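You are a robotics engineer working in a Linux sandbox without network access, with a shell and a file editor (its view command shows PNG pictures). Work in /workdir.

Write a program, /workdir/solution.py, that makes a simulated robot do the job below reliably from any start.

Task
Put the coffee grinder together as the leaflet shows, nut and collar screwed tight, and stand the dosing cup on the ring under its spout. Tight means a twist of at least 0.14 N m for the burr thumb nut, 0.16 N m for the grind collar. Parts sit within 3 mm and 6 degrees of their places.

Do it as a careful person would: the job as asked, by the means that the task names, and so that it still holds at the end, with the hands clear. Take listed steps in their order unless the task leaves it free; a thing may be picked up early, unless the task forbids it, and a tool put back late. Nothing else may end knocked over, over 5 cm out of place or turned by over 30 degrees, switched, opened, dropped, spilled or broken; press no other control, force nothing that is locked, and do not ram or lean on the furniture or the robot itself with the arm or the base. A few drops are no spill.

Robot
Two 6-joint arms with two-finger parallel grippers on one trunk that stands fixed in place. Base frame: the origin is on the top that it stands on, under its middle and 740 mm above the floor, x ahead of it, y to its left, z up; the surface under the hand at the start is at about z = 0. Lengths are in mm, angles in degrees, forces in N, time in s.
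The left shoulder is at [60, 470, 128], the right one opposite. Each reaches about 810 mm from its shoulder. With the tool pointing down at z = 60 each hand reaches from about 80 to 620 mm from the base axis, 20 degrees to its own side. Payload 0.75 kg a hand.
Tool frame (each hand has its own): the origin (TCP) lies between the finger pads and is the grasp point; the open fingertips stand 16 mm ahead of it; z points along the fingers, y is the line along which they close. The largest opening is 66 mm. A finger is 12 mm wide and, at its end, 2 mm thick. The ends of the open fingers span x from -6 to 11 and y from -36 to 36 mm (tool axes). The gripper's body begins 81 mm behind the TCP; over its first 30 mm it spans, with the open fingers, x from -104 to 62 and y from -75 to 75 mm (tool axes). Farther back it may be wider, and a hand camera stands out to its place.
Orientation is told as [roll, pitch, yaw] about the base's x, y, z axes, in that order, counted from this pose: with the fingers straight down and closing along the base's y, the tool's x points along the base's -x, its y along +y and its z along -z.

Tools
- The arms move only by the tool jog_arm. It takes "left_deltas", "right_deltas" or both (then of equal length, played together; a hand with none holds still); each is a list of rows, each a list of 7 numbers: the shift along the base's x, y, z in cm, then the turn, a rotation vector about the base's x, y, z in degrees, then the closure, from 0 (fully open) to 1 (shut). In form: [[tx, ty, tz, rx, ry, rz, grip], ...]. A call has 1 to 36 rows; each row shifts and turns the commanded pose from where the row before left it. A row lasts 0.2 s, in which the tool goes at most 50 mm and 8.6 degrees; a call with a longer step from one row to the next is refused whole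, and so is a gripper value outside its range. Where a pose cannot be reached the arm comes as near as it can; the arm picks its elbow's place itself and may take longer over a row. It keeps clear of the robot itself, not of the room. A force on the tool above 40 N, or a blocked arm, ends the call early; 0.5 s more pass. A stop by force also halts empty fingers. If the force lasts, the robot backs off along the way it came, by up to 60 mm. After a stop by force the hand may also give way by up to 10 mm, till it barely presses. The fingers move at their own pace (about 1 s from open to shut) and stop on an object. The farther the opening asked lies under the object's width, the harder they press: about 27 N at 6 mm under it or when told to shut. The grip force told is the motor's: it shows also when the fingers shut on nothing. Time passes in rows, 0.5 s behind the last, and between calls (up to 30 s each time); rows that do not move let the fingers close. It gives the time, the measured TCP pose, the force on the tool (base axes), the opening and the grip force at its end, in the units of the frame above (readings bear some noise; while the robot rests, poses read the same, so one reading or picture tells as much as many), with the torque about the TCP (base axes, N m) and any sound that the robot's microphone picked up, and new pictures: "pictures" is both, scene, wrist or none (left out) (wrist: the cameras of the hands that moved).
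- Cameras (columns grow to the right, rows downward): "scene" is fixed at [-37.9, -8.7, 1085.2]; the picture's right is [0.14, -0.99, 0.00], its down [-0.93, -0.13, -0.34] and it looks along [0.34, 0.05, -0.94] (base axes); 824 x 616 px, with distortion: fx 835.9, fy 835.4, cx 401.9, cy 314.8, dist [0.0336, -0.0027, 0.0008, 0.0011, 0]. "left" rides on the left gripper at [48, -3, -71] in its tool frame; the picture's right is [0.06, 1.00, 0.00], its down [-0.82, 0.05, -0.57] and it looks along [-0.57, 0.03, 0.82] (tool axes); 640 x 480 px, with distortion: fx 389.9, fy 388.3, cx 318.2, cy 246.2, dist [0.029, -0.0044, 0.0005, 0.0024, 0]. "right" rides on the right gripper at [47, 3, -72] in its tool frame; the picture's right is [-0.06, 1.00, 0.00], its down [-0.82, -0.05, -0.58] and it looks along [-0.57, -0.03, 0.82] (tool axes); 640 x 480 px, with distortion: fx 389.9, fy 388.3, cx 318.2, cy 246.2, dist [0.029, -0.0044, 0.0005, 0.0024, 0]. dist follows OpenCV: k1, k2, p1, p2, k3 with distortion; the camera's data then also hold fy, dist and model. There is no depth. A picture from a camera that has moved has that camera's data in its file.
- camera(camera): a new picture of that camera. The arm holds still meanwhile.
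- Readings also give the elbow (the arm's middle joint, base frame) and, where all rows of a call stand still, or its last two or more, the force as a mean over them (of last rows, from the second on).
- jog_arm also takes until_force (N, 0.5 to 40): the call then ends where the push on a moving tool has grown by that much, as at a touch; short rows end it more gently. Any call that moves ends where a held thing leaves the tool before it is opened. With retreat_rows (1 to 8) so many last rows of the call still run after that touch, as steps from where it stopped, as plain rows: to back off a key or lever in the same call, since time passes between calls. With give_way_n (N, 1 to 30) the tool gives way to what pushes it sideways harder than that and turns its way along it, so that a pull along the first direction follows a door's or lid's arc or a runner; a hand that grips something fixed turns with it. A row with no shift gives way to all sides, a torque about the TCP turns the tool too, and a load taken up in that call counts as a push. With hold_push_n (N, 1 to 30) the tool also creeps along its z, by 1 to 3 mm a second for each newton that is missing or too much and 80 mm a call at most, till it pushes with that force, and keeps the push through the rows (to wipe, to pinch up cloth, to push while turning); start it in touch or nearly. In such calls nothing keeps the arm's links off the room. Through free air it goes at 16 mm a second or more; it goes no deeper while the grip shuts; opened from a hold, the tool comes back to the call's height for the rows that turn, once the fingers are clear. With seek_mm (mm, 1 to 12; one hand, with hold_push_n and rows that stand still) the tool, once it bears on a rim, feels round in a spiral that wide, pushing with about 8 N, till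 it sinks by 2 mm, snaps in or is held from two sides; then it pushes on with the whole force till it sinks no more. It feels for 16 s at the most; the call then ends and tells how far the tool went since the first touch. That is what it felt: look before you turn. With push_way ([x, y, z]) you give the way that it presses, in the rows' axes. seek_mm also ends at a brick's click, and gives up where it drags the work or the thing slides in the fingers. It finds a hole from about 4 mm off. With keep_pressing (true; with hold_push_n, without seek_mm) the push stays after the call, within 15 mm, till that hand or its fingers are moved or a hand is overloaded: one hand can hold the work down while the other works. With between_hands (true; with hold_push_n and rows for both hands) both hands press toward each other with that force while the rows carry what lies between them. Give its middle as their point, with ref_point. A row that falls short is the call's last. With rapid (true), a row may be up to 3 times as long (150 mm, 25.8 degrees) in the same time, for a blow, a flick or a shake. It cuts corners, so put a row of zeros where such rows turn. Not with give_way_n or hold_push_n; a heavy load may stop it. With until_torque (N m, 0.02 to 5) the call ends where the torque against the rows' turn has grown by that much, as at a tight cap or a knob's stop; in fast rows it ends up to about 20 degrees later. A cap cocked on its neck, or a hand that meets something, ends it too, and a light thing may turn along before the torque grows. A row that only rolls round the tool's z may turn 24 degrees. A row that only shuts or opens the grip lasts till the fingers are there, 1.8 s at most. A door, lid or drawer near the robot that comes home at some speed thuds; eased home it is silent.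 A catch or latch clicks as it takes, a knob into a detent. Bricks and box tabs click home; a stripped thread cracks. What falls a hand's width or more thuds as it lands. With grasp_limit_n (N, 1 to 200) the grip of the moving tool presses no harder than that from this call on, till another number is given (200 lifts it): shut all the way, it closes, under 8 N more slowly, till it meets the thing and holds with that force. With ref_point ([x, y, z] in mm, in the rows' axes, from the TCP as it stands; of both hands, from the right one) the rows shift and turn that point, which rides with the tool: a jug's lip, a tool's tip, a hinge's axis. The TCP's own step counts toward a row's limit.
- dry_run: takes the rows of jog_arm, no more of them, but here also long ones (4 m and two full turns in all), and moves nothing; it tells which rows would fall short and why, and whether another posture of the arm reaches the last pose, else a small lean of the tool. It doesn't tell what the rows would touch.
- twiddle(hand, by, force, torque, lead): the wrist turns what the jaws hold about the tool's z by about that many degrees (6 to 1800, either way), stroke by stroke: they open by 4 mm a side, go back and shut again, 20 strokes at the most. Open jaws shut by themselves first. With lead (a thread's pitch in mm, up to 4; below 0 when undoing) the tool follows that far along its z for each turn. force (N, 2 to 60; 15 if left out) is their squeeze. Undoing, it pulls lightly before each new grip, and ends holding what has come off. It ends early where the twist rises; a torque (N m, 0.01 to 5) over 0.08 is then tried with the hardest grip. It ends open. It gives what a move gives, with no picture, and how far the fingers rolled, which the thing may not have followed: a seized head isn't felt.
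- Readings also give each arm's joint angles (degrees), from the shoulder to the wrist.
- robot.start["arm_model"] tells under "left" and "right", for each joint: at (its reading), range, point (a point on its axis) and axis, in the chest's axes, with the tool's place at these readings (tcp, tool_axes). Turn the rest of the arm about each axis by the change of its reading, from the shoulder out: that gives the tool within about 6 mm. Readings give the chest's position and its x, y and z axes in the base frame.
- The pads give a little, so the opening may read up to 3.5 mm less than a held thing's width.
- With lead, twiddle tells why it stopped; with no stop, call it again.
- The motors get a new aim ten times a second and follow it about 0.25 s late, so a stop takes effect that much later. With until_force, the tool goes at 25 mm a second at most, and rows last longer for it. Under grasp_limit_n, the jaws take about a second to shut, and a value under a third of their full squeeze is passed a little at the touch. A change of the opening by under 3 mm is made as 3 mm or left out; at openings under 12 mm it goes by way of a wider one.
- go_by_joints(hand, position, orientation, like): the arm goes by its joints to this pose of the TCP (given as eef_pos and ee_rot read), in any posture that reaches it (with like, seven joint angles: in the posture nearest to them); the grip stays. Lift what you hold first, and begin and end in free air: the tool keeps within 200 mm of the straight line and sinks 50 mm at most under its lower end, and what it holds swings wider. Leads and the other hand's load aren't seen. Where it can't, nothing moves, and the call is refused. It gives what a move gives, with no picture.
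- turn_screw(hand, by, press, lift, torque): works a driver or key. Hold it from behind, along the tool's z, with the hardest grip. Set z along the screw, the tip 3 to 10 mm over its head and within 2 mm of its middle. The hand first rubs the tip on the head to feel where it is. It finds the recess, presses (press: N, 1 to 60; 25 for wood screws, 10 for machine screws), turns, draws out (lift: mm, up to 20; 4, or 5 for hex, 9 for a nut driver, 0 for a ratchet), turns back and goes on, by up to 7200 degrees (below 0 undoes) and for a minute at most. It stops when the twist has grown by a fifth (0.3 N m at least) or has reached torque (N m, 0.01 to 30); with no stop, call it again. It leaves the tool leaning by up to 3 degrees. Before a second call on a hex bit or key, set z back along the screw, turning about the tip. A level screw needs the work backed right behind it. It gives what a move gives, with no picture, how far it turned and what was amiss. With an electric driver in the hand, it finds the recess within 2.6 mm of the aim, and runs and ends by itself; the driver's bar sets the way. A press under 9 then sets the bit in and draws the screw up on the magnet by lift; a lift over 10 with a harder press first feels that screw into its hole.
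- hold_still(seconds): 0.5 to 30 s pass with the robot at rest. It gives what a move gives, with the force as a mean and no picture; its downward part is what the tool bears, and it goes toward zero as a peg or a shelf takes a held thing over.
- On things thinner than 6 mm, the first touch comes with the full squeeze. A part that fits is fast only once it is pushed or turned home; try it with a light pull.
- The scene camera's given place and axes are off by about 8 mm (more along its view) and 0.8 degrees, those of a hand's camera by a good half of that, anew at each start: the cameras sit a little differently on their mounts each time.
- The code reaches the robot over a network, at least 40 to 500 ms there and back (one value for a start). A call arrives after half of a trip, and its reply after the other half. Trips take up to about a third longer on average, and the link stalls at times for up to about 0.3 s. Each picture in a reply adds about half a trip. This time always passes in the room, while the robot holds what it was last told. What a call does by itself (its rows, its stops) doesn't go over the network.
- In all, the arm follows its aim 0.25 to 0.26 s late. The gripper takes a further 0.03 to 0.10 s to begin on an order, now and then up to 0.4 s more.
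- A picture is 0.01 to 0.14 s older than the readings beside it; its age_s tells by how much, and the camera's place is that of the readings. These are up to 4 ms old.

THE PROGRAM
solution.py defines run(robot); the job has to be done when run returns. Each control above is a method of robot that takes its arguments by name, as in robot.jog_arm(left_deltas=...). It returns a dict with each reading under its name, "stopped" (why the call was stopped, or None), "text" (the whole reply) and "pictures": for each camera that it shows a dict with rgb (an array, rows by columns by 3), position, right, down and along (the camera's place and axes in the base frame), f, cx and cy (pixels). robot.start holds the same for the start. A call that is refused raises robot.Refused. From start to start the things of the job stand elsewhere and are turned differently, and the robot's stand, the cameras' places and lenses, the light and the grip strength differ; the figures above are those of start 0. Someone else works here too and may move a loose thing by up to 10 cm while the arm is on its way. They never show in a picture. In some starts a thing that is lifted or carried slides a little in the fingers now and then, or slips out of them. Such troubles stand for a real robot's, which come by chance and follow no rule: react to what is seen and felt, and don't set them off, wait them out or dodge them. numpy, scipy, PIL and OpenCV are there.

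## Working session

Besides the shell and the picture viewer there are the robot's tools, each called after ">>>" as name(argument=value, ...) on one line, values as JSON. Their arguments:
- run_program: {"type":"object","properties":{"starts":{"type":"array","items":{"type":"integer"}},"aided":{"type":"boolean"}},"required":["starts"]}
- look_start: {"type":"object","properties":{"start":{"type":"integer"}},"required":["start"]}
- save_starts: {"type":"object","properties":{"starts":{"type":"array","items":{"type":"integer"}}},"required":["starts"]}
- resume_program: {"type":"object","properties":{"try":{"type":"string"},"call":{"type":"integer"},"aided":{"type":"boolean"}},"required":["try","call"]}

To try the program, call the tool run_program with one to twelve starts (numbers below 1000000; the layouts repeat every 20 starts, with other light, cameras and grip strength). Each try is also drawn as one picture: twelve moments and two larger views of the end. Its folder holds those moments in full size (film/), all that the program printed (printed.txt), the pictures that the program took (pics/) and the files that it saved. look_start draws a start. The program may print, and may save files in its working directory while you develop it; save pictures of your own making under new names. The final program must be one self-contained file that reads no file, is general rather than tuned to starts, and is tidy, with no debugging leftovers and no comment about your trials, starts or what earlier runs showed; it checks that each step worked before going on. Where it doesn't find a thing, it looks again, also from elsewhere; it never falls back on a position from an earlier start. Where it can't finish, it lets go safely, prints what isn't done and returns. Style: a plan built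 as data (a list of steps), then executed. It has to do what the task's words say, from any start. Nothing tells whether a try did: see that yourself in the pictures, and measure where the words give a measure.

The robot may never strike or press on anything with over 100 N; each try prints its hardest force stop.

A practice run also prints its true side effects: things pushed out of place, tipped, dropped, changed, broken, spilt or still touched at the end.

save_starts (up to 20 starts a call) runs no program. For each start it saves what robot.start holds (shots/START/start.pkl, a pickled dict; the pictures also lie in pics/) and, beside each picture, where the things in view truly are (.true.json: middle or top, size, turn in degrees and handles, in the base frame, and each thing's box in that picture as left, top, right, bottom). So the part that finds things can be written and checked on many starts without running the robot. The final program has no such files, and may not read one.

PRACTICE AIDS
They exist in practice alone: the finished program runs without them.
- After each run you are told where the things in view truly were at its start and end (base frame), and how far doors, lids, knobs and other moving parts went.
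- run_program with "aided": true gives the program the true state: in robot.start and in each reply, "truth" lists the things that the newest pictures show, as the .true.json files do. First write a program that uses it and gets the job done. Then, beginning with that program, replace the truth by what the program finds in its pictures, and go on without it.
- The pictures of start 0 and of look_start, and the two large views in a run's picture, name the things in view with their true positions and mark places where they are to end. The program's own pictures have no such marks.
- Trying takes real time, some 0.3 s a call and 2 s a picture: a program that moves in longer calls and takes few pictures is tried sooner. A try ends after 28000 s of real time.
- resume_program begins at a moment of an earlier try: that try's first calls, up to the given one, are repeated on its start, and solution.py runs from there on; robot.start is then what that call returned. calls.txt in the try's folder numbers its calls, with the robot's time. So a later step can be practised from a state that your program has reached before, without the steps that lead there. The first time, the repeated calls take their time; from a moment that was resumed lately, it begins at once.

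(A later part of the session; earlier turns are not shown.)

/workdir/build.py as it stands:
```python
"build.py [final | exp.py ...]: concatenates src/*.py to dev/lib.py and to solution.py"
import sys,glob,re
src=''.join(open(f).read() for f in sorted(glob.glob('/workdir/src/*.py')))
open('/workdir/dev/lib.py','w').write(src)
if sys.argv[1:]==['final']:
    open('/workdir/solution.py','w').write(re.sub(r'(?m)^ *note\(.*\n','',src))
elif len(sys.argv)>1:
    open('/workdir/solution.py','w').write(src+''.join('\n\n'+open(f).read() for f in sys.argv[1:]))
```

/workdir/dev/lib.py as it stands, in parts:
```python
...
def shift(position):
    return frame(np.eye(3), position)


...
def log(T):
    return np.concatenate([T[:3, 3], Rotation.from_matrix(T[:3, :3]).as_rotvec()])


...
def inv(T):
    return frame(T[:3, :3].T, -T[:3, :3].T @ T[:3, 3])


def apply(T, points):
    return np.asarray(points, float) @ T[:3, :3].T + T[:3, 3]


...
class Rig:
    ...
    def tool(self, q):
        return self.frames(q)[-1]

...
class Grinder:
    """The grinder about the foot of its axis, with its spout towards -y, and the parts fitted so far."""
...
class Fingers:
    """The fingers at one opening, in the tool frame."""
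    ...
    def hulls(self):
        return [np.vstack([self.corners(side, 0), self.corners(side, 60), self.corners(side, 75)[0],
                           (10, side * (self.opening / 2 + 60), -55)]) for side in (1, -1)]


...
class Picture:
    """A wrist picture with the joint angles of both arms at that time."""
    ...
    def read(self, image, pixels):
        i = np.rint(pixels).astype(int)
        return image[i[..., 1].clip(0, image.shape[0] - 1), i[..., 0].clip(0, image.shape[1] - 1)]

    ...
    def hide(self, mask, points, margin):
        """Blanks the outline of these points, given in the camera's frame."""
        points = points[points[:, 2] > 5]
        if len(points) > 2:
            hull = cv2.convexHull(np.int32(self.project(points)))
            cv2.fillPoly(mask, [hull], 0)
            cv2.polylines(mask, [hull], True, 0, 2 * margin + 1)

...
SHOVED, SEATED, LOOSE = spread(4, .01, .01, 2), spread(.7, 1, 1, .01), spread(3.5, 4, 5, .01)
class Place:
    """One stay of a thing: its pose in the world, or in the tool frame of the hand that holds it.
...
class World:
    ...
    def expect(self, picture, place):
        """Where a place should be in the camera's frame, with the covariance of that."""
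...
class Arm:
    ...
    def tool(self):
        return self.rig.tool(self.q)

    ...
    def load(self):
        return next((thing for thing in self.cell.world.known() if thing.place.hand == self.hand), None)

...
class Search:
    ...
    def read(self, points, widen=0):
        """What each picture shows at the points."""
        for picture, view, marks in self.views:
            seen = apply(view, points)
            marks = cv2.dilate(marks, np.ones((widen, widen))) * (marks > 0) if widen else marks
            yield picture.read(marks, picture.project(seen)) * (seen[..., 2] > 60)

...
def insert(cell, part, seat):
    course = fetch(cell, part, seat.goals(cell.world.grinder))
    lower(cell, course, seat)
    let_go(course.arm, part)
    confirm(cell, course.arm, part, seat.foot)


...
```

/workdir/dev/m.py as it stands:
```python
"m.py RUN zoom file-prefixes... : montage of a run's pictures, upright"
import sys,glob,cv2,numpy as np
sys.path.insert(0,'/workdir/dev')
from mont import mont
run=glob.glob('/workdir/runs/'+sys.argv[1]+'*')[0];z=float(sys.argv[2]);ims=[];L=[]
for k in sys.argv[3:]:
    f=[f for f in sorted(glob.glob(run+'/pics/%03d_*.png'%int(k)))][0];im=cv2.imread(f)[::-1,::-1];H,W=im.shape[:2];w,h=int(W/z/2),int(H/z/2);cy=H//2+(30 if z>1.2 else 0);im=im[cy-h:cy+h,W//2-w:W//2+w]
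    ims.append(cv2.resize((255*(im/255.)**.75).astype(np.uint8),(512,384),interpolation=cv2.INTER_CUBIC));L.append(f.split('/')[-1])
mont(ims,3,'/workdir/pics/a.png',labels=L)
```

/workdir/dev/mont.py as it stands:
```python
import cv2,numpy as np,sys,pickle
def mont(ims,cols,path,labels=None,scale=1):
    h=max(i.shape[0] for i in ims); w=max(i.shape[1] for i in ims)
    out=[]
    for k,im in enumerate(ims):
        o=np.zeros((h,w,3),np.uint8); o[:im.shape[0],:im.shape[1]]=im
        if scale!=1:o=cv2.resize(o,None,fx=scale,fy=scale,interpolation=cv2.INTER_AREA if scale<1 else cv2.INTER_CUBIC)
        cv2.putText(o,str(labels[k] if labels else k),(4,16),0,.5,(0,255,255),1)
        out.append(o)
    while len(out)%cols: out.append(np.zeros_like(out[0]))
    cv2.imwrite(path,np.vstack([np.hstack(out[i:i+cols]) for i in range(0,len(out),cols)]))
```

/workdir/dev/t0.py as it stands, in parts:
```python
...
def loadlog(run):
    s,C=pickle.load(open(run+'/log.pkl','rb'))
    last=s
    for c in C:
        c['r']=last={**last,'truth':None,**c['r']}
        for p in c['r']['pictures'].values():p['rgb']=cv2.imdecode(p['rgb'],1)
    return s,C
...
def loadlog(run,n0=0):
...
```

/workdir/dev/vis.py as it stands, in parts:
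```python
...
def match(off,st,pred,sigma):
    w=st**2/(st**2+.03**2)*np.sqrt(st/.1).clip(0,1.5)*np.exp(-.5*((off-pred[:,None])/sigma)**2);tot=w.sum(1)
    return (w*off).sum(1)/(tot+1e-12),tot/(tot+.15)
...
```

```bash
cd /workdir && python3 - <<'E'
import glob,json,re,pickle
fs=sorted(glob.glob('runs/072_start455/pics/*.png'),key=lambda f:int(f.split('/')[-1].split('_')[0]))
f=open('runs/072_start455/log.pkl','rb');pickle.load(f);L=[]
try:
    while 1:L.append(pickle.load(f))
except EOFError:pass
P=[(e['n'],list(e['r']['pictures'])) for e in L if e['r']['pictures']]
print(len(fs),len(P))
fs=[x for x in fs if not x.split('/')[-1].startswith('000')]
for a,b in zip(fs,P):
    if 180<b[0]<235:print(a.split('/')[-1],b)
E
cat dev/f1.py | head -30; cat dev/rp.py
```

```text
253 250
222_right.png (184, ['right'])
224_right.png (186, ['right'])
226_right.png (188, ['right'])
229_left.png (191, ['left'])
234_right.png (195, ['right'])
244_right.png (205, ['right'])
247_right.png (207, ['right'])
249_right.png (209, ['right'])
251_right.png (211, ['right'])
253_right.png (213, ['right'])
256_right.png (215, ['right'])
261_right.png (220, ['right'])
264_right.png (223, ['right'])
266_right.png (225, ['right'])
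268_right.png (227, ['right'])
273_right.png (231, ['right'])
275_right.png (233, ['right'])
from t0 import *
def loadF(*runs):
    F=[]
    for r in runs:
        for e in pickle.load(open('/workdir/dev/F_%s.pkl'%r,'rb')):e['run']=r;F.append(e)
    return F
def pic(e):
    p=Picture(Lazy(e['data']),e['hand'],None);p.free=np.unpackbits(e['free']).reshape(480,640);return p
if __name__=='__main__':
    F=[e for e in loadF('029_start0','029_start1','029_start2') if 'spring' in e['name'] and not e['held'] and norm(e['seen'][:3,3])<125 and (e['cam']@e['seen'])[2,3]<5]
    print(len(F));mont([show(pic(e),SPRING,e['after'],size=500) for e in F[1:12:2]],3,'/workdir/pics/a.png')
"rp.py RUN module: replays a run and stores what each follow saw"
import sys,os,pickle,importlib;sys.path.insert(0,'/workdir/dev');os.chdir('/tmp')
import t0,numpy as np
M=importlib.import_module(sys.argv[2]);s,C=t0.loadlog(sys.argv[1])
class End(Exception):pass
class R:
    start=s;Refused=KeyError;n=0
    def __getattr__(self,name):
        def f(**kw):
            if R.n>=len(C) or C[R.n]['name']!=name:raise End
            R.n+=1;return C[R.n-1]['r']
        return f
out=[];old=M.World.follow
def follow(w,pic,thing):
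    seen,cov=w.expect(pic,thing.place);others=[(type(a).__name__,t.name,b) for t,(a,b) in zip(w.known(thing),w.blockers(pic,thing))];held=thing.place.hand
    f=old(w,pic,thing);p=C[R.n-1]['r']['pictures'][pic.hand]
    out.append(dict(n=R.n,name=thing.name,hand=pic.hand,held=held,seen=seen,cov=cov,after=w.expect(pic,thing.place)[0],shown=f,cam=w.camera(pic),mount=w.rigs[pic.hand].mount,others=others,data=dict(p),free=np.packbits(pic.free),truth=C[R.n-1]['r'].get('truth')))
    return f
M.World.follow=follow;M.keep=lambda *a:None
try:M.execute(M.Cell(R()))
except End:pass
pickle.dump(out,open('/workdir/dev/F_%s.pkl'%sys.argv[1],'wb'));print(len(out),R.n,len(C))
```

```bash
cd /workdir && python3 dev/m.py 072_start455 2.2 229 234 244 253 256 261; cat dev/t0.py; python3 - <<'E'
import pickle,numpy as np
np.set_printoptions(precision=2,suppress=True,linewidth=200)
f=open('runs/072_start455/log.pkl','rb');pickle.load(f);L=[]
try:
    while 1:L.append(pickle.load(f))
except EOFError:pass
for e in L[190:220]:
    r=e['r'];T=[t for t in r.get('truth') or [] if 'spring' in t['name'] and 'block' not in t['name']] if r['pictures'] else []
    print(e['n'],e['name'],len(e['kw'].get('right_deltas',[])),r['right_eef_pos'],r['right_ee_rot'],r['right_force'],r['right_width'],r['right_joint angles'],[(t['centre'],t['tilt']) for t in T][-1:])
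E
```

```text
import sys,pickle,time;sys.path.insert(0,'/workdir/dev')
from lib import *
from mont import mont
np.set_printoptions(precision=2,suppress=True,linewidth=190)
def readq(r,h):
    T=frame(Rotation.from_euler('xyz',r[h+'_ee_rot'],degrees=True).as_matrix()@np.diag([-1.,1,-1]),np.array(r[h+'_eef_pos'])-[60,470*SIDE[h],127.9]);return posture(T)
def show(pic,shape,pose,others=(),size=380,whole=False,im=None):
    L=visible_edges(shape,pose,others);uv=imaged(pic,pose,L)[0]
    if whole or not len(uv):c=np.array([320,240]);w=640
    else:c=(uv.max(0)+uv.min(0))/2;w=min(max((uv.max(0)-uv.min(0)).max()*1.25,40),640)
    k=size/w;M=np.array([[-k,0,size/2+k*c[0]],[0,-k,size/2+k*c[1]]])
    im=cv2.warpAffine((255*(pic.rgb[...,::-1]/255.)**.7).astype(np.uint8),M,(size,size),flags=cv2.INTER_CUBIC)
    for u,ok in zip(uv@M[:,:2].T+M[:,2],pic.usable(uv)):cv2.circle(im,tuple(np.rint(u*8).astype(int).tolist()),7,(255,0,255) if ok else (0,200,255),-1,cv2.LINE_AA,3)
    return im
def gpose(t): return shift([*t['centre'][:2],0])@turn(Z,t['yaw'])@shift([0,29,0])
def loadlog(run):
    s,C=pickle.load(open(run+'/log.pkl','rb'))
    last=s
    for c in C:
        c['r']=last={**last,'truth':None,**c['r']}
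        for p in c['r']['pictures'].values():p['rgb']=cv2.imdecode(p['rgb'],1)
    return s,C
def picof(W,r,h):
    pic=Picture(r['pictures'][h],h,{k:readq(r,k) for k in SIDE})
    for hull in Fingers(r[h+'_width']).hulls():pic.hide(pic.free,apply(inv(W.rigs[h].mount),hull),4)
    return pic
import glob,os
def loadlog(run,n0=0):
    if not os.path.isdir(run): run=sorted(glob.glob('/workdir/runs/'+run+'*'))[0]
    f=open(run+'/log.pkl','rb');s=pickle.load(f)
    if isinstance(s,tuple):
        s,C=s
        for c in C:
            for p in c['r']['pictures'].values():p['rgb']=cv2.imdecode(p['rgb'],1)
    else:
        C=[]
        while True:
            try:C.append(pickle.load(f))
            except Exception:break
        for h in SIDE:
            files=sorted(glob.glob(run+'/pics/*_%s.png'%h),key=lambda f:int(os.path.basename(f).split('_')[0]));P=[c['r']['pictures'][h] for c in C if h in c['r']['pictures']]
            for p,f in zip(P[::-1],files[::-1]):p['file']=f
        for c in C:c['r']['pictures']={h:Lazy(p) for h,p in c['r']['pictures'].items()}
    last=s
    for c in C:c['r']=last={**last,'truth':None,**c['r']}
    return s,C
class Lazy(dict):
    def __getitem__(s,k):return cv2.imread(s['file'])[...,::-1].copy() if k=='rgb' else dict.__getitem__(s,k)
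191 jog_arm 0 [261.5, -164.3, 228.0] [-4.2, -19.3, 60.9] [2.0, 4.7, 0.9] 8.6 [58.5, -11.2, 0.0, 104.6, -3.7, 67.2, -0.9] [([263.0, -167.0, 207.0], 0)]
192 jog_arm 0 [261.5, -164.6, 228.2] [-4.3, -19.4, 60.9] [2.2, 4.0, 0.3] 8.6 [58.5, -11.3, 0.0, 104.6, -3.7, 67.2, -0.9] []
193 jog_arm 8 [258.6, -163.9, 188.7] [-3.0, -18.5, 60.3] [-1.1, 2.3, 4.4] 8.6 [58.3, -10.0, 0.0, 110.8, -2.7, 60.6, -0.7] []
194 jog_arm 2 [261.0, -165.1, 187.7] [-2.8, -18.4, 60.3] [-4.3, -6.0, -1.3] 8.6 [57.7, -9.9, 0.0, 110.8, -2.3, 60.6, -1.4] []
195 jog_arm 1 [261.3, -164.8, 188.0] [-2.8, -18.5, 60.3] [-4.9, -4.9, -2.2] 8.6 [57.7, -9.9, 0.0, 110.8, -2.3, 60.6, -1.4] [([263.0, -168.0, 167.0], 1)]
196 jog_arm 2 [261.7, -163.0, 184.1] [-2.9, -18.8, 60.2] [1.2, 2.2, 5.6] 8.6 [57.8, -9.5, 0.0, 111.2, -2.5, 59.6, -1.0] []
197 jog_arm 3 [261.3, -163.2, 184.8] [-2.8, -18.8, 60.1] [4.1, 6.5, 1.2] 8.6 [57.9, -9.7, 0.0, 111.3, -2.4, 59.6, -0.9] []
198 jog_arm 2 [261.2, -163.5, 184.6] [-2.8, -18.8, 60.1] [4.3, 7.2, 2.6] 8.6 [57.9, -9.7, 0.0, 111.3, -2.4, 59.6, -0.9] []
199 jog_arm 2 [260.0, -165.1, 181.9] [-2.8, -18.5, 60.1] [4.7, 6.1, 3.3] 8.6 [57.9, -9.8, 0.0, 111.9, -2.4, 59.4, -0.9] []
200 jog_arm 2 [260.4, -164.7, 181.6] [-2.6, -18.7, 59.6] [-2.6, -5.0, -0.3] 8.6 [57.9, -9.7, 0.0, 111.9, -2.4, 59.2, -0.4] []
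201 jog_arm 2 [260.7, -164.1, 180.4] [-2.6, -18.6, 59.6] [-3.0, -5.9, -2.2] 8.6 [57.9, -9.6, 0.0, 111.9, -2.4, 59.1, -0.4] []
202 jog_arm 3 [260.5, -164.4, 181.8] [-2.7, -18.4, 59.6] [0.5, -1.3, -5.8] 8.6 [57.9, -9.6, 0.0, 111.6, -2.5, 59.6, -0.3] []
203 jog_arm 3 [261.3, -163.6, 181.8] [-2.8, -18.6, 59.6] [-2.4, -5.5, -1.0] 8.6 [57.9, -9.4, 0.0, 111.6, -2.6, 59.3, -0.3] []
204 jog_arm 5 [262.9, -160.9, 179.9] [-3.7, -20.0, 60.8] [3.6, 3.7, 15.7] 8.6 [58.3, -9.7, 0.0, 112.4, -3.4, 57.2, -0.5] []
205 jog_arm 1 [262.8, -160.9, 179.8] [-3.7, -20.0, 60.9] [3.2, 3.8, 15.1] 8.6 [58.3, -9.7, 0.0, 112.5, -3.4, 57.1, -0.6] [([264.0, -164.0, 160.0], 1)]
206 jog_arm 16 [262.0, -161.1, 179.6] [-3.9, -21.7, 60.8] [-5.1, -8.8, 6.3] 8.6 [58.5, -10.7, 0.0, 114.0, -3.7, 54.9, 0.0] []
207 jog_arm 1 [262.1, -160.8, 179.6] [-3.9, -21.7, 60.8] [-3.9, -7.4, 5.6] 8.6 [58.5, -10.6, 0.0, 114.0, -3.7, 54.9, 0.0] [([264.0, -164.0, 160.0], 0)]
208 jog_arm 15 [261.6, -160.3, 178.7] [-3.8, -21.9, 60.9] [-4.2, -8.1, 5.1] 8.6 [58.5, -10.7, 0.0, 114.3, -3.6, 54.5, -0.2] []
209 jog_arm 1 [261.8, -160.0, 178.7] [-3.8, -21.9, 60.9] [-3.9, -8.0, 5.1] 8.6 [58.5, -10.6, 0.0, 114.2, -3.6, 54.5, -0.2] [([264.0, -164.0, 160.0], 2)]
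210 jog_arm 16 [260.9, -161.3, 178.5] [-4.2, -24.2, 61.2] [-6.4, -8.5, 6.8] 8.6 [58.6, -12.2, 0.0, 116.4, -4.0, 51.6, 0.1] []
211 jog_arm 1 [261.1, -161.0, 178.5] [-4.2, -24.2, 61.2] [-5.6, -8.3, 7.3] 8.6 [58.6, -12.1, 0.0, 116.3, -4.0, 51.6, 0.1] [([264.0, -164.0, 160.0], 0)]
212 jog_arm 18 [261.1, -160.4, 177.5] [-4.0, -24.1, 61.3] [-5.7, -11.0, 7.4] 8.6 [58.5, -11.9, 0.0, 116.3, -3.7, 51.4, -0.2] []
213 jog_arm 1 [261.2, -160.2, 177.5] [-4.0, -24.1, 61.3] [-6.4, -10.7, 7.4] 8.6 [58.5, -11.9, 0.0, 116.3, -3.7, 51.4, -0.2] [([263.0, -164.0, 160.0], 4)]
214 jog_arm 10 [258.2, -166.1, 167.2] [-3.6, -23.8, 61.2] [-1.2, -0.9, 1.6] 8.6 [58.2, -12.4, 0.0, 118.7, -3.1, 49.8, -0.8] []
215 jog_arm 1 [258.2, -166.1, 167.2] [-3.5, -23.8, 61.1] [0.1, 0.2, 1.6] 8.6 [58.2, -12.4, 0.0, 118.7, -3.1, 49.8, -0.8] [([260.0, -170.0, 157.0], 30)]
216 jog_arm 2 [258.2, -166.1, 167.2] [-3.5, -23.8, 61.1] [1.2, 1.8, 1.3] 8.6 [58.2, -12.4, 0.0, 118.7, -3.0, 49.8, -0.7] []
217 jog_arm 2 [258.3, -166.2, 167.2] [-3.8, -23.8, 61.1] [2.1, -0.3, -0.5] 16.6 [58.3, -12.4, 0.0, 118.7, -3.5, 49.8, -0.3] []
218 jog_arm 7 [250.3, -177.7, 194.4] [-3.9, -23.3, 61.0] [0.1, 1.0, -6.2] 16.6 [58.7, -16.0, 0.0, 116.6, -3.7, 56.1, -0.1] []
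219 jog_arm 2 [249.7, -176.7, 195.9] [-3.7, -23.4, 61.0] [-0.3, 1.1, -4.4] 66.0 [58.7, -16.0, 0.0, 116.4, -3.4, 56.2, -0.3] []
220 jog_arm 1 [249.8, -176.6, 196.4] [-3.7, -23.5, 61.0] [0.4, 0.6, -4.3] 66.0 [58.7, -16.0, 0.0, 116.3, -3.4, 56.2, -0.3] [([238.0, -200.0, 132.0], 90)]
```

View /workdir/pics/a.png

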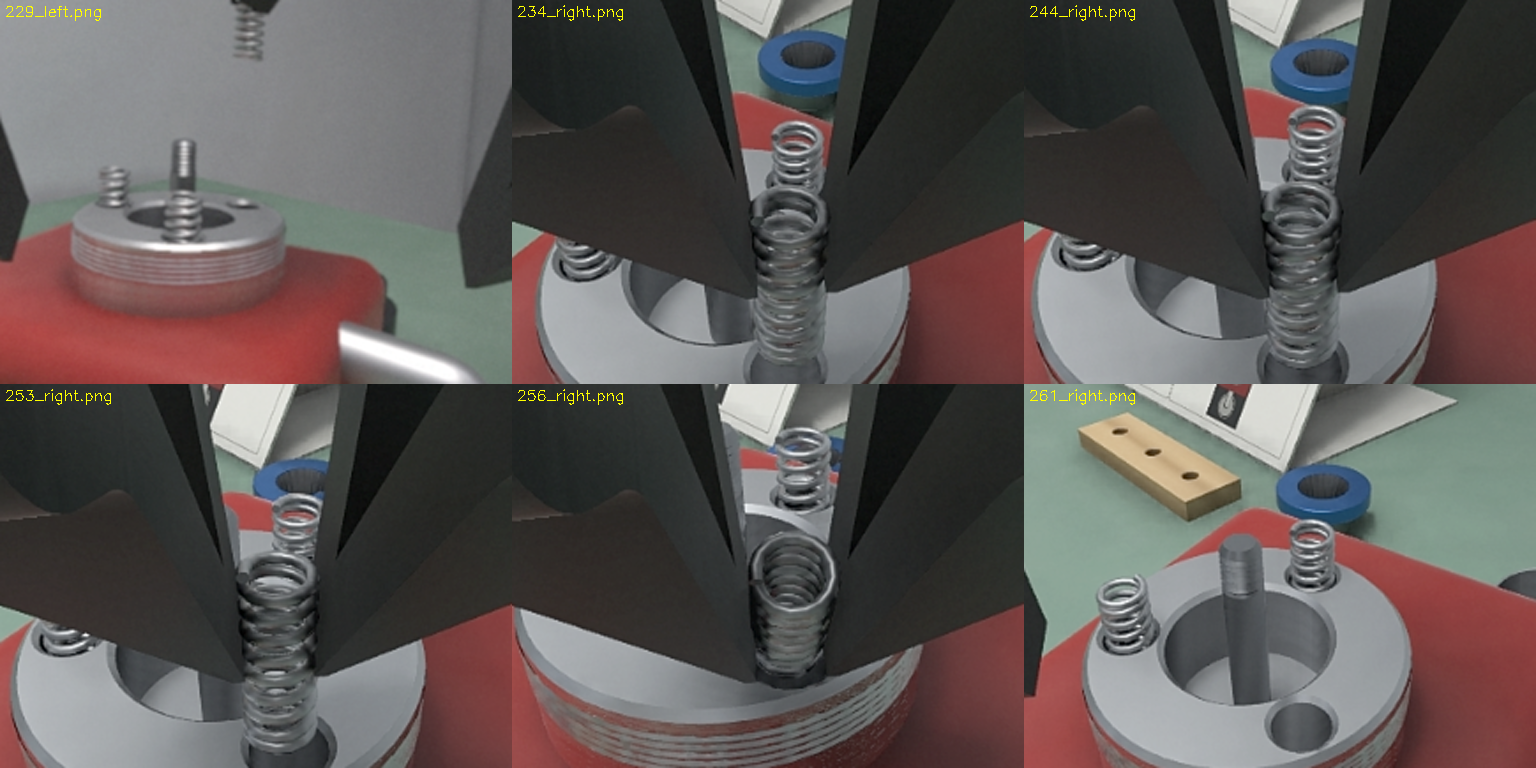

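```bash
cd /workdir && python3 - <<'E'
import glob,re,collections
C=collections.defaultdict(list)
for f in sorted(glob.glob('runs/0[3-7]*/log.txt')):
    r=f.split('/')[1]
    if int(r[:3])<34: continue
    part=None;pr=[]
    for l in open(f):
        if l.startswith('=='):part=re.sub(r' t [\d.]+','',l[3:].strip());pr=[]
        if 'lined up' in l: pr=[]
        if l.startswith('   press') or l.startswith('   settle') or 'seek' in l:pr.append(l.strip()[:75])
        m=re.match(r'  lowered \[(.*?)\] (\d)',l)
        if m:
            k='spring' if 'pocket' in part else part.split()[2]
            C[k].append((int(m[2]),r,m[1],pr))
for k,v in C.items():
    print(k,len(v),sorted(collections.Counter(e[0] for e in v).items()))
for k,v in C.items():
    for e in v:
        if e[0]>=2:
            print(k,e[0],e[1],e[2]);[print('      ',p) for p in e[3]]
E
```

```text
spring 277 [(0, 155), (1, 98), (2, 10), (3, 3), (4, 2), (5, 9)]
cone 90 [(0, 64), (1, 21), (2, 2), (5, 3)]
ring 81 [(0, 64), (1, 14), (2, 3)]
collar 64 [(0, 56), (1, 7), (2, 1)]
hopper 63 [(0, 52), (1, 8), (2, 3)]
lid 63 [(0, 39), (1, 24)]
the 1 [(0, 1)]
spring 4 035_start83 -19.43  -9.56 135.48
       settle 5 [-0.25  0.21  1.37]
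       press [-20.78 -12.   142.97] -> [-19.85 -12.17 149.52] 8.5 [-3.3, -2.4, 12.
       press [-20.78 -12.   141.52] -> [-18.81 -12.75 149.82] 8.5 [8.7, 5.5, 3.2]
       press [-20.78 -12.   140.83] -> [-19.07 -12.54 149.81] 8.5 [7.1, 5.2, 3.0]
       press [-20.78 -12.   139.82] -> [-18.72  -9.49 146.73] 8.5 [5.4, 6.5, 0.5]
       press [-20.78 -12.   135.63] -> [-19.43  -9.55 135.39] 8.5 [6.5, 8.2, -3.6]
spring 2 035_start87  19.23 -11.34 136.02
       settle 1 [ 0.24 -0.09 -0.38]
       press [ 20.78 -12.   141.22] -> [ 21.17 -10.39 147.93] 9.0 [-0.7, 0.4, 11.8
       press [ 20.78 -12.   140.23] -> [ 20.61  -9.5  147.2 ] 9.0 [0.8, -8.9, 5.2]
       press [ 20.78 -12.   138.79] -> [ 19.25 -11.28 136.23] 9.0 [1.6, -9.1, -1.3
spring 5 038_start83 -18.54  -9.57 136.62
       settle 7 [ 0.21 -0.04  1.73]
       press [-20.78 -12.   143.33] -> [-20.   -12.19 149.87] 8.6 [-8.1, -6.9, 10.
       press [-20.78 -12.   141.86] -> [-19.85 -11.97 149.86] 8.6 [7.5, 6.2, 4.0]
       press [-20.78 -12.   140.97] -> [-19.07 -12.59 150.28] 8.6 [5.0, 5.2, 6.1]
       press [-20.78 -12.   140.7 ] -> [-19.15 -11.55 150.12] 8.6 [7.6, 7.7, 4.9]
       press [-20.78 -12.   139.12] -> [-17.99  -8.94 148.08] 8.6 [7.0, 10.2, 5.8]
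       seek -> [-20.06  -9.97 136.5 ] ['the right tool went since the first touch:
spring 2 038_start84 -21.49 -11.51 137.48
       settle 3 [-0.48  0.03 -1.22]
       press [-20.78 -12.   140.38] -> [-19.24 -11.74 147.65] 8.7 [-7.9, 8.2, 7.9]
       press [-20.78 -12.   139.65] -> [-20.77 -11.26 146.31] 8.7 [-4.5, 8.6, 6.5]
       press [-20.78 -12.   137.28] -> [-21.38 -11.63 137.38] 8.7 [-8.2, 6.8, 1.3]
spring 2 038_start91  20.8  -12.06 136.7 
       settle 2 [ 0.07 -0.48 -0.68]
       press [ 20.78 -12.   140.92] -> [ 19.83 -12.88 145.8 ] 8.6 [3.1, 2.4, 9.7]
       press [ 20.78 -12.   137.7 ] -> [ 20.49 -12.12 144.92] 8.6 [-0.5, 5.6, 4.4]
       press [ 20.78 -12.   136.29] -> [ 20.9  -12.15 136.8 ] 8.6 [5.6, 1.2, 0.8]
spring 2 041_start140   0.03  24.42 135.59
       settle 4 [-0.31  0.33 -0.4 ]
       press [  0.   24.  141.2] -> [ -0.48  24.29 144.99] 8.6 [9.0, -14.3, 4.0]
       press [  0.    24.   136.89] -> [ -0.14  24.17 137.99] 8.6 [8.9, -16.1, 4.4
       press [  0.    24.   129.99] -> [ -0.33  24.33 135.09] 8.6 [-1.2, 0.2, -3.8
spring 2 049_start209  20.39 -11.87 134.63
       settle 3 [-0.5   0.04  0.1 ]
       press [ 20.78 -12.   141.7 ] -> [ 19.76 -12.06 146.31] 8.5 [-0.7, 0.6, 9.8]
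       press [ 20.78 -12.   138.21] -> [ 20.19 -12.13 142.84] 8.5 [-1.1, 5.9, 1.4]
       press [ 20.78 -12.   133.64] -> [ 20.71 -11.8  134.34] 8.5 [-3.5, 10.1, -4.
spring 2 049_start215  -0.35  24.38 135.26
       settle 11 [ 0.88 -1.1  -0.91]
       press [  0.    24.   140.68] -> [  2.45  24.2  145.88] 8.4 [6.1, -17.4, 6.0
       press [  0.    24.   137.88] -> [  0.88  24.67 145.36] 8.4 [6.6, -15.7, 5.8
       press [  0.    24.   136.14] -> [ -0.21  24.29 135.14] 8.4 [6.7, -18.3, 2.7
spring 3 049_start215 -22.12 -10.36 133.14
       settle 4 [-0.43  0.16 -0.34]
       press [-20.78 -12.   141.26] -> [-23.57 -10.85 147.24] 8.7 [-0.1, 2.9, 13.7
       press [-20.78 -12.   139.24] -> [-23.68 -10.53 147.24] 8.7 [-2.5, -4.1, 7.4
       press [-20.78 -12.   138.26] -> [-23.33 -10.66 147.23] 8.7 [-1.7, -5.1, 7.6
       press [-20.78 -12.   137.23] -> [-20.82 -12.48 137.89] 8.7 [-3.1, -7.2, -3.
       press [-20.78 -12.   127.89] -> [-20.97 -12.23 133.07] 8.7 [-2.0, -8.8, 2.3
spring 3 051_start222 -20.31 -11.88 136.05
       settle 5 [ 0.18 -0.19  1.26]
       press [-20.78 -12.   142.86] -> [-18.42 -11.67 146.31] 8.4 [-1.2, 2.5, 4.7]
       press [-20.78 -12.   139.31] -> [-17.93 -11.4  146.29] 8.4 [3.3, -5.8, 9.1]
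       press [-20.78 -12.   138.29] -> [-18.49 -11.15 146.28] 8.4 [4.2, -6.9, 4.2]
       press [-20.78 -12.   137.28] -> [-19.02 -11.84 145.47] 8.4 [2.9, -6.5, 3.0]
       press [-20.78 -12.   135.37] -> [-19.35 -11.53 136.03] 8.4 [4.5, -8.2, 0.5]
spring 4 051_start233   0.17  23.9  135.49
       settle 8 [-0.62 -0.38  1.07]
       press [  0.    24.   142.67] -> [  0.55  23.38 149.56] 8.5 [-11.5, 14.1, -6
       press [  0.    24.   141.76] -> [ -0.46  23.2  148.25] 8.5 [-6.9, 8.7, -6.2
       press [  0.    24.   139.86] -> [  0.64  24.05 146.87] 8.5 [-10.4, 12.8, -5
       press [  0.    24.   136.98] -> [ -0.13  23.94 144.29] 8.5 [-11.4, 14.0, -5
       press [  0.    24.   133.29] -> [  0.26  23.93 135.39] 8.5 [-2.6, 3.8, -1.0
spring 2 051_start234  20.48 -11.75 136.11
       settle 5 [-0.28 -0.4   0.01]
       press [ 20.78 -12.   141.6 ] -> [ 18.73 -11.52 146.61] 8.8 [10.6, -14.3, 4.
       press [ 20.78 -12.   138.61] -> [ 20.17 -11.55 145.63] 8.8 [-9.5, 14.3, 0.4
       press [ 20.78 -12.   136.63] -> [ 20.43 -11.76 136.13] 8.8 [-9.9, 13.2, -4.
spring 2 051_start235 -21.56 -11.23 135.47
       settle 2 [-0.33 -0.22 -0.97]
       press [-20.78 -12.   140.63] -> [-23.49  -9.14 145.86] 8.6 [-1.9, 3.7, 15.3
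       press [-20.78 -12.   137.86] -> [-22.05 -10.46 144.35] 8.6 [-3.0, -5.9, 8.7
       press [-20.78 -12.   135.36] -> [-21.56 -11.23 135.37] 8.6 [1.4, -3.8, -1.4
spring 5 051_start236   2.02  22.46 136.66
       settle 1 [-0.06  0.19 -0.14]
       press [  0.    24.   141.46] -> [  1.19  22.44 145.57] 8.6 [0.2, 0.7, 13.2]
       press [  0.    24.   137.56] -> [  0.94  23.05 145.23] 8.6 [1.3, -0.8, 7.7]
       press [  0.    24.   136.13] -> [  2.2   22.29 138.61] 8.6 [6.0, -9.5, 2.3]
       press [  0.    24.   129.61] -> [  2.3   22.34 138.1 ] 8.6 [2.9, -1.8, 4.0]
       press [  0.   24.  128.1] -> [  2.31  22.37 137.66] 8.6 [5.0, -4.9, 6.1]
       press [  0.    24.   126.65] -> [  1.98  22.38 136.78] 8.6 [2.4, -4.0, 10.6
spring 3 053_start260  21.12 -10.91 137.48
       settle 4 [-0.1  -0.03  0.82]
       press [ 20.78 -12.   142.42] -> [ 21.14 -12.28 142.63] 8.7 [-0.7, -2.9, 2.6
       press [ 20.78 -12.   135.63] -> [ 21.45 -11.94 137.68] 8.7 [-0.4, 5.9, 2.4]
       press [ 20.78 -12.   130.68] -> [ 21.37 -11.62 137.62] 8.7 [-0.6, -6.4, 7.7
       press [ 20.78 -12.   129.64] -> [ 21.26 -11.32 137.67] 8.7 [0.6, -15.3, 0.6
       press [ 20.78 -12.   128.67] -> [ 21.18 -10.92 137.37] 8.7 [-0.7, -16.2, 0.
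spring 5 053_start260  24.52 -11.24 138.13
       settle 3 [-0.04 -0.33  1.16]
       press [ 20.78 -12.   142.76] -> [ 20.94 -11.68 142.84] 8.7 [1.7, 0.4, 2.8]
       press [ 20.78 -12.   135.84] -> [ 21.07 -11.64 138.05] 8.7 [-2.3, -3.5, 6.1
       press [ 20.78 -12.   131.05] -> [ 21.28 -11.52 138.05] 8.7 [-0.3, 2.6, 7.0]
       press [ 20.78 -12.   130.06] -> [ 21.55 -11.33 138.01] 8.7 [1.4, -11.0, 1.0
       press [ 20.78 -12.   129.02] -> [ 21.71 -11.34 138.05] 8.7 [1.2, -11.1, 1.3
       press [ 20.78 -12.   128.06] -> [ 21.8  -11.34 138.3 ] 8.7 [-0.4, -6.5, 1.7
       press [ 20.78 -12.   127.3 ] -> [ 21.93 -11.02 138.26] 8.7 [-0.3, -6.4, 1.0
       seek -> [ 24.33 -11.71 135.9 ] ['the left tool went since the first touch: 
spring 5 053_start266 -18.93  -7.12 140.97
       settle 3 [ 0.   -0.06 -0.52]
       press [-20.78 -12.   141.08] -> [-20.95  -8.11 147.68] 8.5 [2.1, -2.1, 10.6
       press [-20.78 -12.   139.7 ] -> [-21.26  -9.48 147.57] 8.5 [0.2, -2.5, 3.4]
       press [-20.78 -12.   138.57] -> [-22.26  -8.87 147.63] 8.5 [0.5, -3.5, 4.9]
       press [-20.78 -12.   137.63] -> [-22.19  -9.93 147.63] 8.5 [1.9, -3.3, 1.1]
       press [-20.78 -12.   136.71] -> [-20.98  -9.24 147.67] 8.5 [5.4, -10.5, 5.4
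       seek -> [-18.86  -6.94 141.18] ['the left tool went since the first touch: 
spring 5 053_start271 -20.92 -12.62 137.24
       settle 5 [-0.52 -0.05  0.58]
       press [-20.78 -12.   142.18] -> [-22.76 -13.1  146.26] 8.6 [2.1, -3.9, 15.4
       press [-20.78 -12.   138.26] -> [-23.18 -13.29 146.24] 8.6 [-4.2, 7.5, 3.9]
       press [-20.78 -12.   137.24] -> [-22.68 -13.38 146.14] 8.6 [-4.2, 6.7, 5.0]
       press [-20.78 -12.   136.14] -> [-22.92 -13.95 146.14] 8.6 [-6.4, 8.7, 6.5]
       press [-20.78 -12.   134.94] -> [-22.8  -14.93 145.55] 8.6 [-3.9, 8.6, 6.6]
       seek -> [-20.92 -12.62 137.24] ['the left tool went since the first touch: 
spring 5 053_start271  20.85 -11.73 140.74
       settle 1 [ 0.02 -0.3   0.66]
       press [ 20.78 -12.   142.26] -> [ 20.53 -11.95 142.68] 8.6 [2.6, -0.8, 3.2]
       press [ 20.78 -12.   135.68] -> [ 20.48 -12.23 140.72] 8.6 [0.0, 1.9, 9.7]
       press [ 20.78 -12.   134.84] -> [ 20.66 -12.41 142.61] 8.6 [2.6, 2.2, 5.2]
       press [ 20.78 -12.   132.04] -> [ 20.14 -11.91 140.81] 8.6 [0.4, 1.7, 6.3]
       press [ 20.78 -12.   130.81] -> [ 20.08 -12.11 140.69] 8.6 [-1.1, 7.6, 7.6]
       press [ 20.78 -12.   129.69] -> [ 19.95 -12.14 140.42] 8.6 [-0.4, 7.6, 8.2]
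       seek -> [ 20.56 -11.83 136.74] ['the left tool went since the first touch: 
spring 5 053_start277 -25.29 -14.81 139.58
       settle 2 [-0.09  0.37 -0.73]
       press [-20.78 -12.   140.87] -> [-20.81 -11.51 141.45] 8.6 [0.0, -4.0, 2.2]
       press [-20.78 -12.   134.45] -> [-20.65 -12.   138.48] 8.6 [-1.3, -1.1, 6.3
       press [-20.78 -12.   130.51] -> [-20.65 -12.11 138.57] 8.6 [0.6, -7.9, 5.7]
       press [-20.78 -12.   129.56] -> [-20.68 -11.76 138.57] 8.6 [5.2, -16.4, 2.0
       press [-20.78 -12.   128.58] -> [-20.34 -12.19 138.58] 8.6 [4.2, -14.8, 1.7
       press [-20.78 -12.   127.59] -> [-20.31 -12.04 138.66] 8.6 [3.9, -11.9, 0.4
       seek -> [-28.2  -14.34 136.93] ['the left tool went since the first touch: 
spring 5 054_start275   0.54  23.29 135.54
       settle 5 [0.03 0.27 0.39]
       press [  0.    24.   141.99] -> [ -2.86  26.44 147.85] 8.5 [0.5, 3.9, 13.4]
       press [  0.    24.   139.84] -> [ -1.94  26.1  147.83] 8.5 [-3.2, -3.5, 7.6
       press [  0.    24.   138.84] -> [ -1.42  25.97 147.83] 8.5 [-6.0, -9.2, 6.1
       press [  0.    24.   137.83] -> [ -1.32  26.18 147.74] 8.5 [-5.2, -10.5, 6.
       press [  0.    24.   136.74] -> [ -1.43  26.53 147.73] 8.5 [-5.3, -9.8, 7.5
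       seek -> [  0.48  23.43 135.35] ['the right tool went since the first touch:
spring 2 072_start443  20.04 -12.34 136.29
       settle 3 [-0.09  0.47  0.76]
       press [ 20.78 -12.   142.36] -> [ 19.63 -12.27 147.98] 8.4 [4.2, -11.8, 1.5
       press [ 20.78 -12.   139.98] -> [ 19.66 -12.91 145.6 ] 8.6 [0.6, -2.3, 9.3]
       press [ 20.78 -12.   136.09] -> [ 20.58 -12.5  140.71] 8.6 [-3.3, 9.3, -1.0
       press [ 20.78 -12.   131.71] -> [ 20.04 -12.44 136.29] 8.6 [-5.8, 13.6, -0.
spring 2 072_start453 -20.85 -11.9  134.91
       settle 10 [ 0.58  0.2  -1.89]
       press [-20.78 -12.   139.72] -> [-21.84 -11.91 144.62] 8.8 [-4.1, -4.3, 1.5
       press [-20.78 -12.   136.52] -> [-20.61 -11.66 137.67] 8.8 [12.3, 13.1, 3.0
       press [-20.78 -12.   129.67] -> [-20.88 -11.96 134.5 ] 8.8 [4.7, 4.5, -0.4]
spring 5 072_start455  22.81 -15.06 135.37
       settle 8 [ 0.53  0.22 -1.34]
       press [ 20.78 -12.   140.25] -> [ 18.41  -8.15 145.26] 8.6 [3.6, 3.7, 15.7]
       press [ 20.78 -12.   138.05] -> [ 18.56  -9.11 145.77] 8.6 [-5.1, -8.8, 6.3
       press [ 20.78 -12.   137.07] -> [ 17.57  -9.23 145.18] 8.6 [-4.2, -8.1, 5.1
       press [ 20.78 -12.   135.87] -> [ 18.21  -9.62 145.58] 8.6 [-6.4, -8.5, 6.8
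       press [ 20.78 -12.   134.58] -> [ 17.33  -9.3  144.6 ] 8.6 [-5.7, -11.0, 7.
       seek -> [ 22.85 -15.03 135.36] ['the right tool went since the first touch:
cone 2 051_start234  -0.84   0.52 129.55
       settle 4 [ 0.34 -0.23 -0.18]
       press [  0.     0.   164.62] -> [ -1.48   1.21 168.86] 16.8 [14.5, -15.9, 3
       press [  0.     0.   160.76] -> [ -0.66   0.28 163.96] 16.8 [-6.3, 8.2, -2.
       press [  0.     0.   155.96] -> [ -0.71   0.44 158.34] 16.8 [-2.1, 2.6, 0.6
       press [  0.     0.   150.34] -> [ -0.85   0.27 153.19] 16.8 [-12.6, 14.6, -
       press [  0.     0.   145.19] -> [ -0.88   0.36 147.68] 16.8 [-12.9, 13.9, -
       press [  0.     0.   139.68] -> [ -1.12   0.05 141.16] 16.8 [-3.7, 4.9, -0.
       press [  0.     0.   133.16] -> [ -1.23  -0.17 137.88] 16.8 [-14.9, 17.4, -
       press [  0.     0.   128.44] -> [ -0.78   0.6  129.54] 16.8 [-8.6, 9.6, -1.
cone 5 053_start260   3.32  -0.03 138.08
       settle 1 [-0.08 -0.3  -0.29]
       press [  0.     0.   164.51] -> [  0.41  -0.36 168.85] 16.7 [1.4, -2.0, 5.1
       press [  0.     0.   160.76] -> [  0.35   0.56 161.31] 16.7 [0.4, -7.7, -3.
       press [  0.     0.   153.31] -> [  0.16   0.55 152.4 ] 16.7 [1.4, -9.2, -4.
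       press [  0.    0.  144.4] -> [ -0.1    0.47 144.98] 16.7 [3.2, -10.5, -2.7]
       press [  0.     0.   136.98] -> [ -0.12   0.51 138.51] 16.7 [1.5, -8.7, -4.
       press [  0.     0.   130.51] -> [ -0.05   0.36 133.14] 16.7 [2.6, -7.6, -2.
       press [  0.     0.   125.14] -> [ -0.07   0.75 133.26] 16.7 [-0.2, -4.9, -2
       press [  0.     0.   124.62] -> [  1.29   1.13 138.11] 16.7 [3.5, -12.7, -0
       press [  0.     0.   128.08] -> [  1.08   1.06 137.94] 16.7 [4.6, -13.7, -3
       press [  0.     0.   126.94] -> [  1.1    1.16 137.92] 16.7 [2.3, -9.7, -1.
       seek -> [  3.31  -0.02 138.08] ['the left tool went since the first touch: 
cone 5 053_start271   2.05   0.62 152.62
       settle 3 [-0.   -0.03 -1.29]
       press [  0.     0.   163.51] -> [ -0.23  -0.23 165.35] 16.8 [-0.1, 0.7, 2.7
       press [  0.     0.   158.35] -> [  0.21  -0.11 164.51] 16.8 [-1.0, -2.6, 4.
       press [  0.     0.   156.31] -> [ -0.28   0.14 159.49] 16.8 [11.4, 13.5, -1
       press [  0.     0.   151.49] -> [  0.3   -0.23 155.8 ] 16.8 [9.1, 10.1, -1.
       press [  0.    0.  147.8] -> [  0.5   -0.13 155.6 ] 16.8 [6.9, 8.1, -1.2]
       press [  0.     0.   146.59] -> [  1.25  -0.23 154.86] 16.8 [9.8, 12.4, 1.1
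       press [  0.     0.   145.05] -> [  1.97   1.   155.19] 16.8 [6.2, 10.1, -0.
       press [  0.    0.  144.9] -> [  2.54   1.57 155.84] 16.8 [8.3, 13.1, -0.5]
       seek -> [  2.08   0.68 152.63] ['the right tool went since the first touch:
cone 5 053_start271   1.12   0.03 155.12
       settle 1 [ 0.35 -0.03  0.12]
       press [  0.     0.   164.92] -> [  0.11   0.29 161.91] 16.8 [8.4, 11.0, 1.5
       press [  0.     0.   154.91] -> [  0.57   0.49 155.43] 16.8 [-8.0, -8.5, -0
       press [  0.     0.   148.43] -> [  0.72   0.32 155.13] 16.8 [5.4, 4.5, 7.8]
       press [  0.     0.   147.04] -> [  0.64   0.52 155.15] 16.8 [9.4, 12.3, 1.4
       press [  0.     0.   146.24] -> [  0.77   0.28 155.15] 16.8 [9.4, 13.1, 1.6
       press [  0.     0.   145.25] -> [  0.83   0.19 155.17] 16.8 [8.0, 11.2, 1.9
       press [  0.     0.   144.27] -> [  0.98   0.27 155.07] 16.8 [9.9, 13.7, 3.7
       seek -> [  1.76   0.45 153.85] ['the right tool went since the first touch:
cone 2 072_start446   0.14   0.41 129.19
       settle 2 [ 0.41 -0.    0.43]
       press [  0.     0.   165.22] -> [ -0.41   0.47 165.36] 16.8 [9.9, -16.3, 4.
       press [  0.     0.   158.36] -> [ -0.42   0.64 159.96] 16.8 [9.1, -15.8, 3.
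       press [  0.     0.   152.96] -> [  0.21  -0.19 156.98] 16.8 [7.0, -14.3, 3.
       press [  0.     0.   148.98] -> [ -0.38  -0.1  151.67] 16.8 [3.0, -5.6, 0.4
       press [  0.     0.   143.67] -> [ -0.25  -0.09 146.17] 16.8 [4.8, -8.6, 2.6
       press [  0.     0.   138.17] -> [ -0.11   0.04 141.07] 16.8 [0.6, -1.9, -0.
       press [  0.     0.   133.07] -> [  0.18   0.34 138.89] 16.8 [-0.1, -1.9, 1.
       press [  0.     0.   129.78] -> [  0.02  -0.04 133.87] 16.8 [4.5, -7.5, -3.
       press [  0.     0.   124.87] -> [  0.18   0.38 128.99] 16.8 [2.2, -4.6, -4.
ring 2 035_start82  -0.1    0.41 140.25
       settle 3 [-0.3  -0.23  1.33]
       press [  0.     0.   142.94] -> [  1.68   0.57 147.28] 57.4 [1.9, -4.5, 3.1
       press [  0.     0.   139.18] -> [  1.46   0.78 146.06] 57.4 [3.8, -8.7, 3.3
       press [  0.     0.   137.25] -> [  1.55   0.93 139.93] 57.4 [5.1, -10.8, 4.
ring 2 049_start215   0.38   0.08 139.69
       settle 2 [ 0.21 -0.38  0.41]
       press [  0.   0. 142.] -> [ -1.76   1.58 146.42] 57.0 [-0.3, -1.7, 12.9]
       press [  0.    0.  138.6] -> [ -2.2    2.79 143.56] 56.6 [-4.1, -5.4, 3.7]
       press [  0.     0.   135.15] -> [ -0.79   1.38 139.22] 56.6 [-6.0, -10.2, 1
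ring 2 050_start201   0.29  -0.48 140.21
       settle 4 [-0.04 -0.33  1.34]
       press [  0.     0.   142.94] -> [  1.65  -0.63 146.42] 56.8 [4.5, -6.4, 8.6
       press [  0.     0.   139.42] -> [  0.93  -0.41 143.22] 56.8 [3.1, -4.9, 2.3
       press [  0.     0.   135.12] -> [  0.52  -0.47 140.11] 56.8 [6.1, -8.6, 1.5
collar 2 051_start236   1.04  -0.52 141.44
       settle 5 [-0.49 -0.36 -0.32]
       press [  0.     0.   141.29] -> [  0.27   0.08 145.28] 55.7 [1.1, 1.2, 2.8]
       press [  0.    0.  137.5] -> [ -0.05   0.56 145.46] 55.7 [0.3, -1.1, -0.8]
       press [  0.     0.   136.53] -> [  0.35   1.06 142.21] 55.7 [-7.2, -12.0, -
       press [ -0.68   0.99 151.12] -> [ -1.2    2.29 142.18] 55.7 [1.9, -14.8, -1
       settle 0 [ 0.14  0.17 -0.97]
       settle 2 [-0.04 -0.1  -1.35]
       settle 3 [0.26 0.46 0.04]
       settle 3 [0.36 0.37 0.77]
       settle 4 [ 0.88 -0.24  0.54]
hopper 2 050_start213   0.3    0.56 179.24
       settle 8 [-0.24  0.16  0.53]
       press [  0.     0.   184.53] -> [  2.16  -1.04 188.45] 57.0 [-2.4, -3.7, 0.
       press [  0.     0.   180.15] -> [  1.68   0.12 184.69] 57.0 [8.1, 9.1, 4.6]
       press [  0.     0.   176.19] -> [  2.     0.14 179.03] 57.0 [11.6, 12.9, 4.
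hopper 2 051_start227   0.82   0.04 178.1 
       settle 11 [ 0.26 -0.8   0.57]
       press [  0.     0.   184.57] -> [  0.79   0.58 186.2 ] 57.0 [6.6, 18.0, 4.8
       press [  0.    0.  179.2] -> [ -0.3    0.28 182.13] 57.0 [1.7, 4.0, 5.4]
       press [  0.     0.   175.13] -> [ -0.37   0.56 181.13] 57.0 [2.0, 9.6, 5.3]
       press [  0.     0.   172.73] -> [  1.    -0.27 177.7 ] 57.0 [-5.3, -15.5, -
hopper 2 072_start448  -0.97   0.48 177.54
       settle 4 [ 0.32 -0.17  0.74]
       press [  0.     0.   184.74] -> [ -1.88   0.52 187.66] 56.6 [6.4, 16.6, 5.4
       press [  0.     0.   180.66] -> [ -1.77   0.42 187.45] 56.6 [7.6, 16.6, 7.7
       press [  0.     0.   179.36] -> [ -1.95   0.15 180.77] 56.6 [-5.5, -12.0, -
       press [  0.     0.   172.77] -> [ -1.19   0.07 177.73] 56.6 [-2.1, -3.1, 1.
```

```bash
cd /workdir && cat > dev/sp1.py <<'E'
"collects the confirm pictures of the springs, with full and empty pockets"
import sys,os,glob,re,pickle;sys.path.insert(0,'/workdir/dev');os.chdir('/tmp')
import t0,numpy as np
from t0 import *
out=[]
for run in sorted(glob.glob('/workdir/runs/072_*')+glob.glob('/workdir/runs/051_*')+glob.glob('/workdir/runs/039_*')+glob.glob('/workdir/runs/034_*')):
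    try: s,C=t0.loadlog(run)
    except Exception as e: print(run,e);continue
    K=dict(re.findall(r'KEPT (s\d+) call (\d+)',open(run+'/log.txt').read()))
    for i,k in enumerate(('s3','s4','s5')):
        if k not in K: continue
        try: cell=pickle.load(open(run+'/%s.pkl'%k,'rb'))
        except Exception as e: print(run,k,e);break
        r=C[int(K[k])-1]['r'];W=cell.world;hand=W.sights[-1].hand;p=r['pictures'][hand];J=W.sights[-1].joints
        pic=Picture(p,hand,J);cam=W.rigs[hand].tool(J[hand])@W.rigs[hand].mount
        for hull in Fingers(r[hand+'_width']).hulls():pic.hide(pic.free,apply(inv(W.rigs[hand].mount),hull),4)
        G=W.grinder.place.pose;M=sys.modules[type(W).__module__]
        for j in range(3):
            if j<i: continue
            pl=M.Place(M.SPRING,G@shift(Grinder.POCKETS[j]+Grinder.POCKET_FLOOR*Z),SEATED,None)
            seen,cov=W.expect(pic,pl)
            out.append(dict(run=run.split('/')[-1],i=i,j=j,data=dict(p),free=np.packbits(pic.free),hand=hand,seen=seen,cov=cov,G=inv(cam)@G,full=j==i and not(run.endswith('455') and i==2)))
pickle.dump(out,open('/workdir/dev/SP.pkl','wb'));print(len(out),sum(e['full'] for e in out))
E
python3 build.py; time python3 dev/sp1.py 2>&1 | tail
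```

```text
282 140
real	0m8.590s
user	0m6.857s
sys	0m0.349s
```

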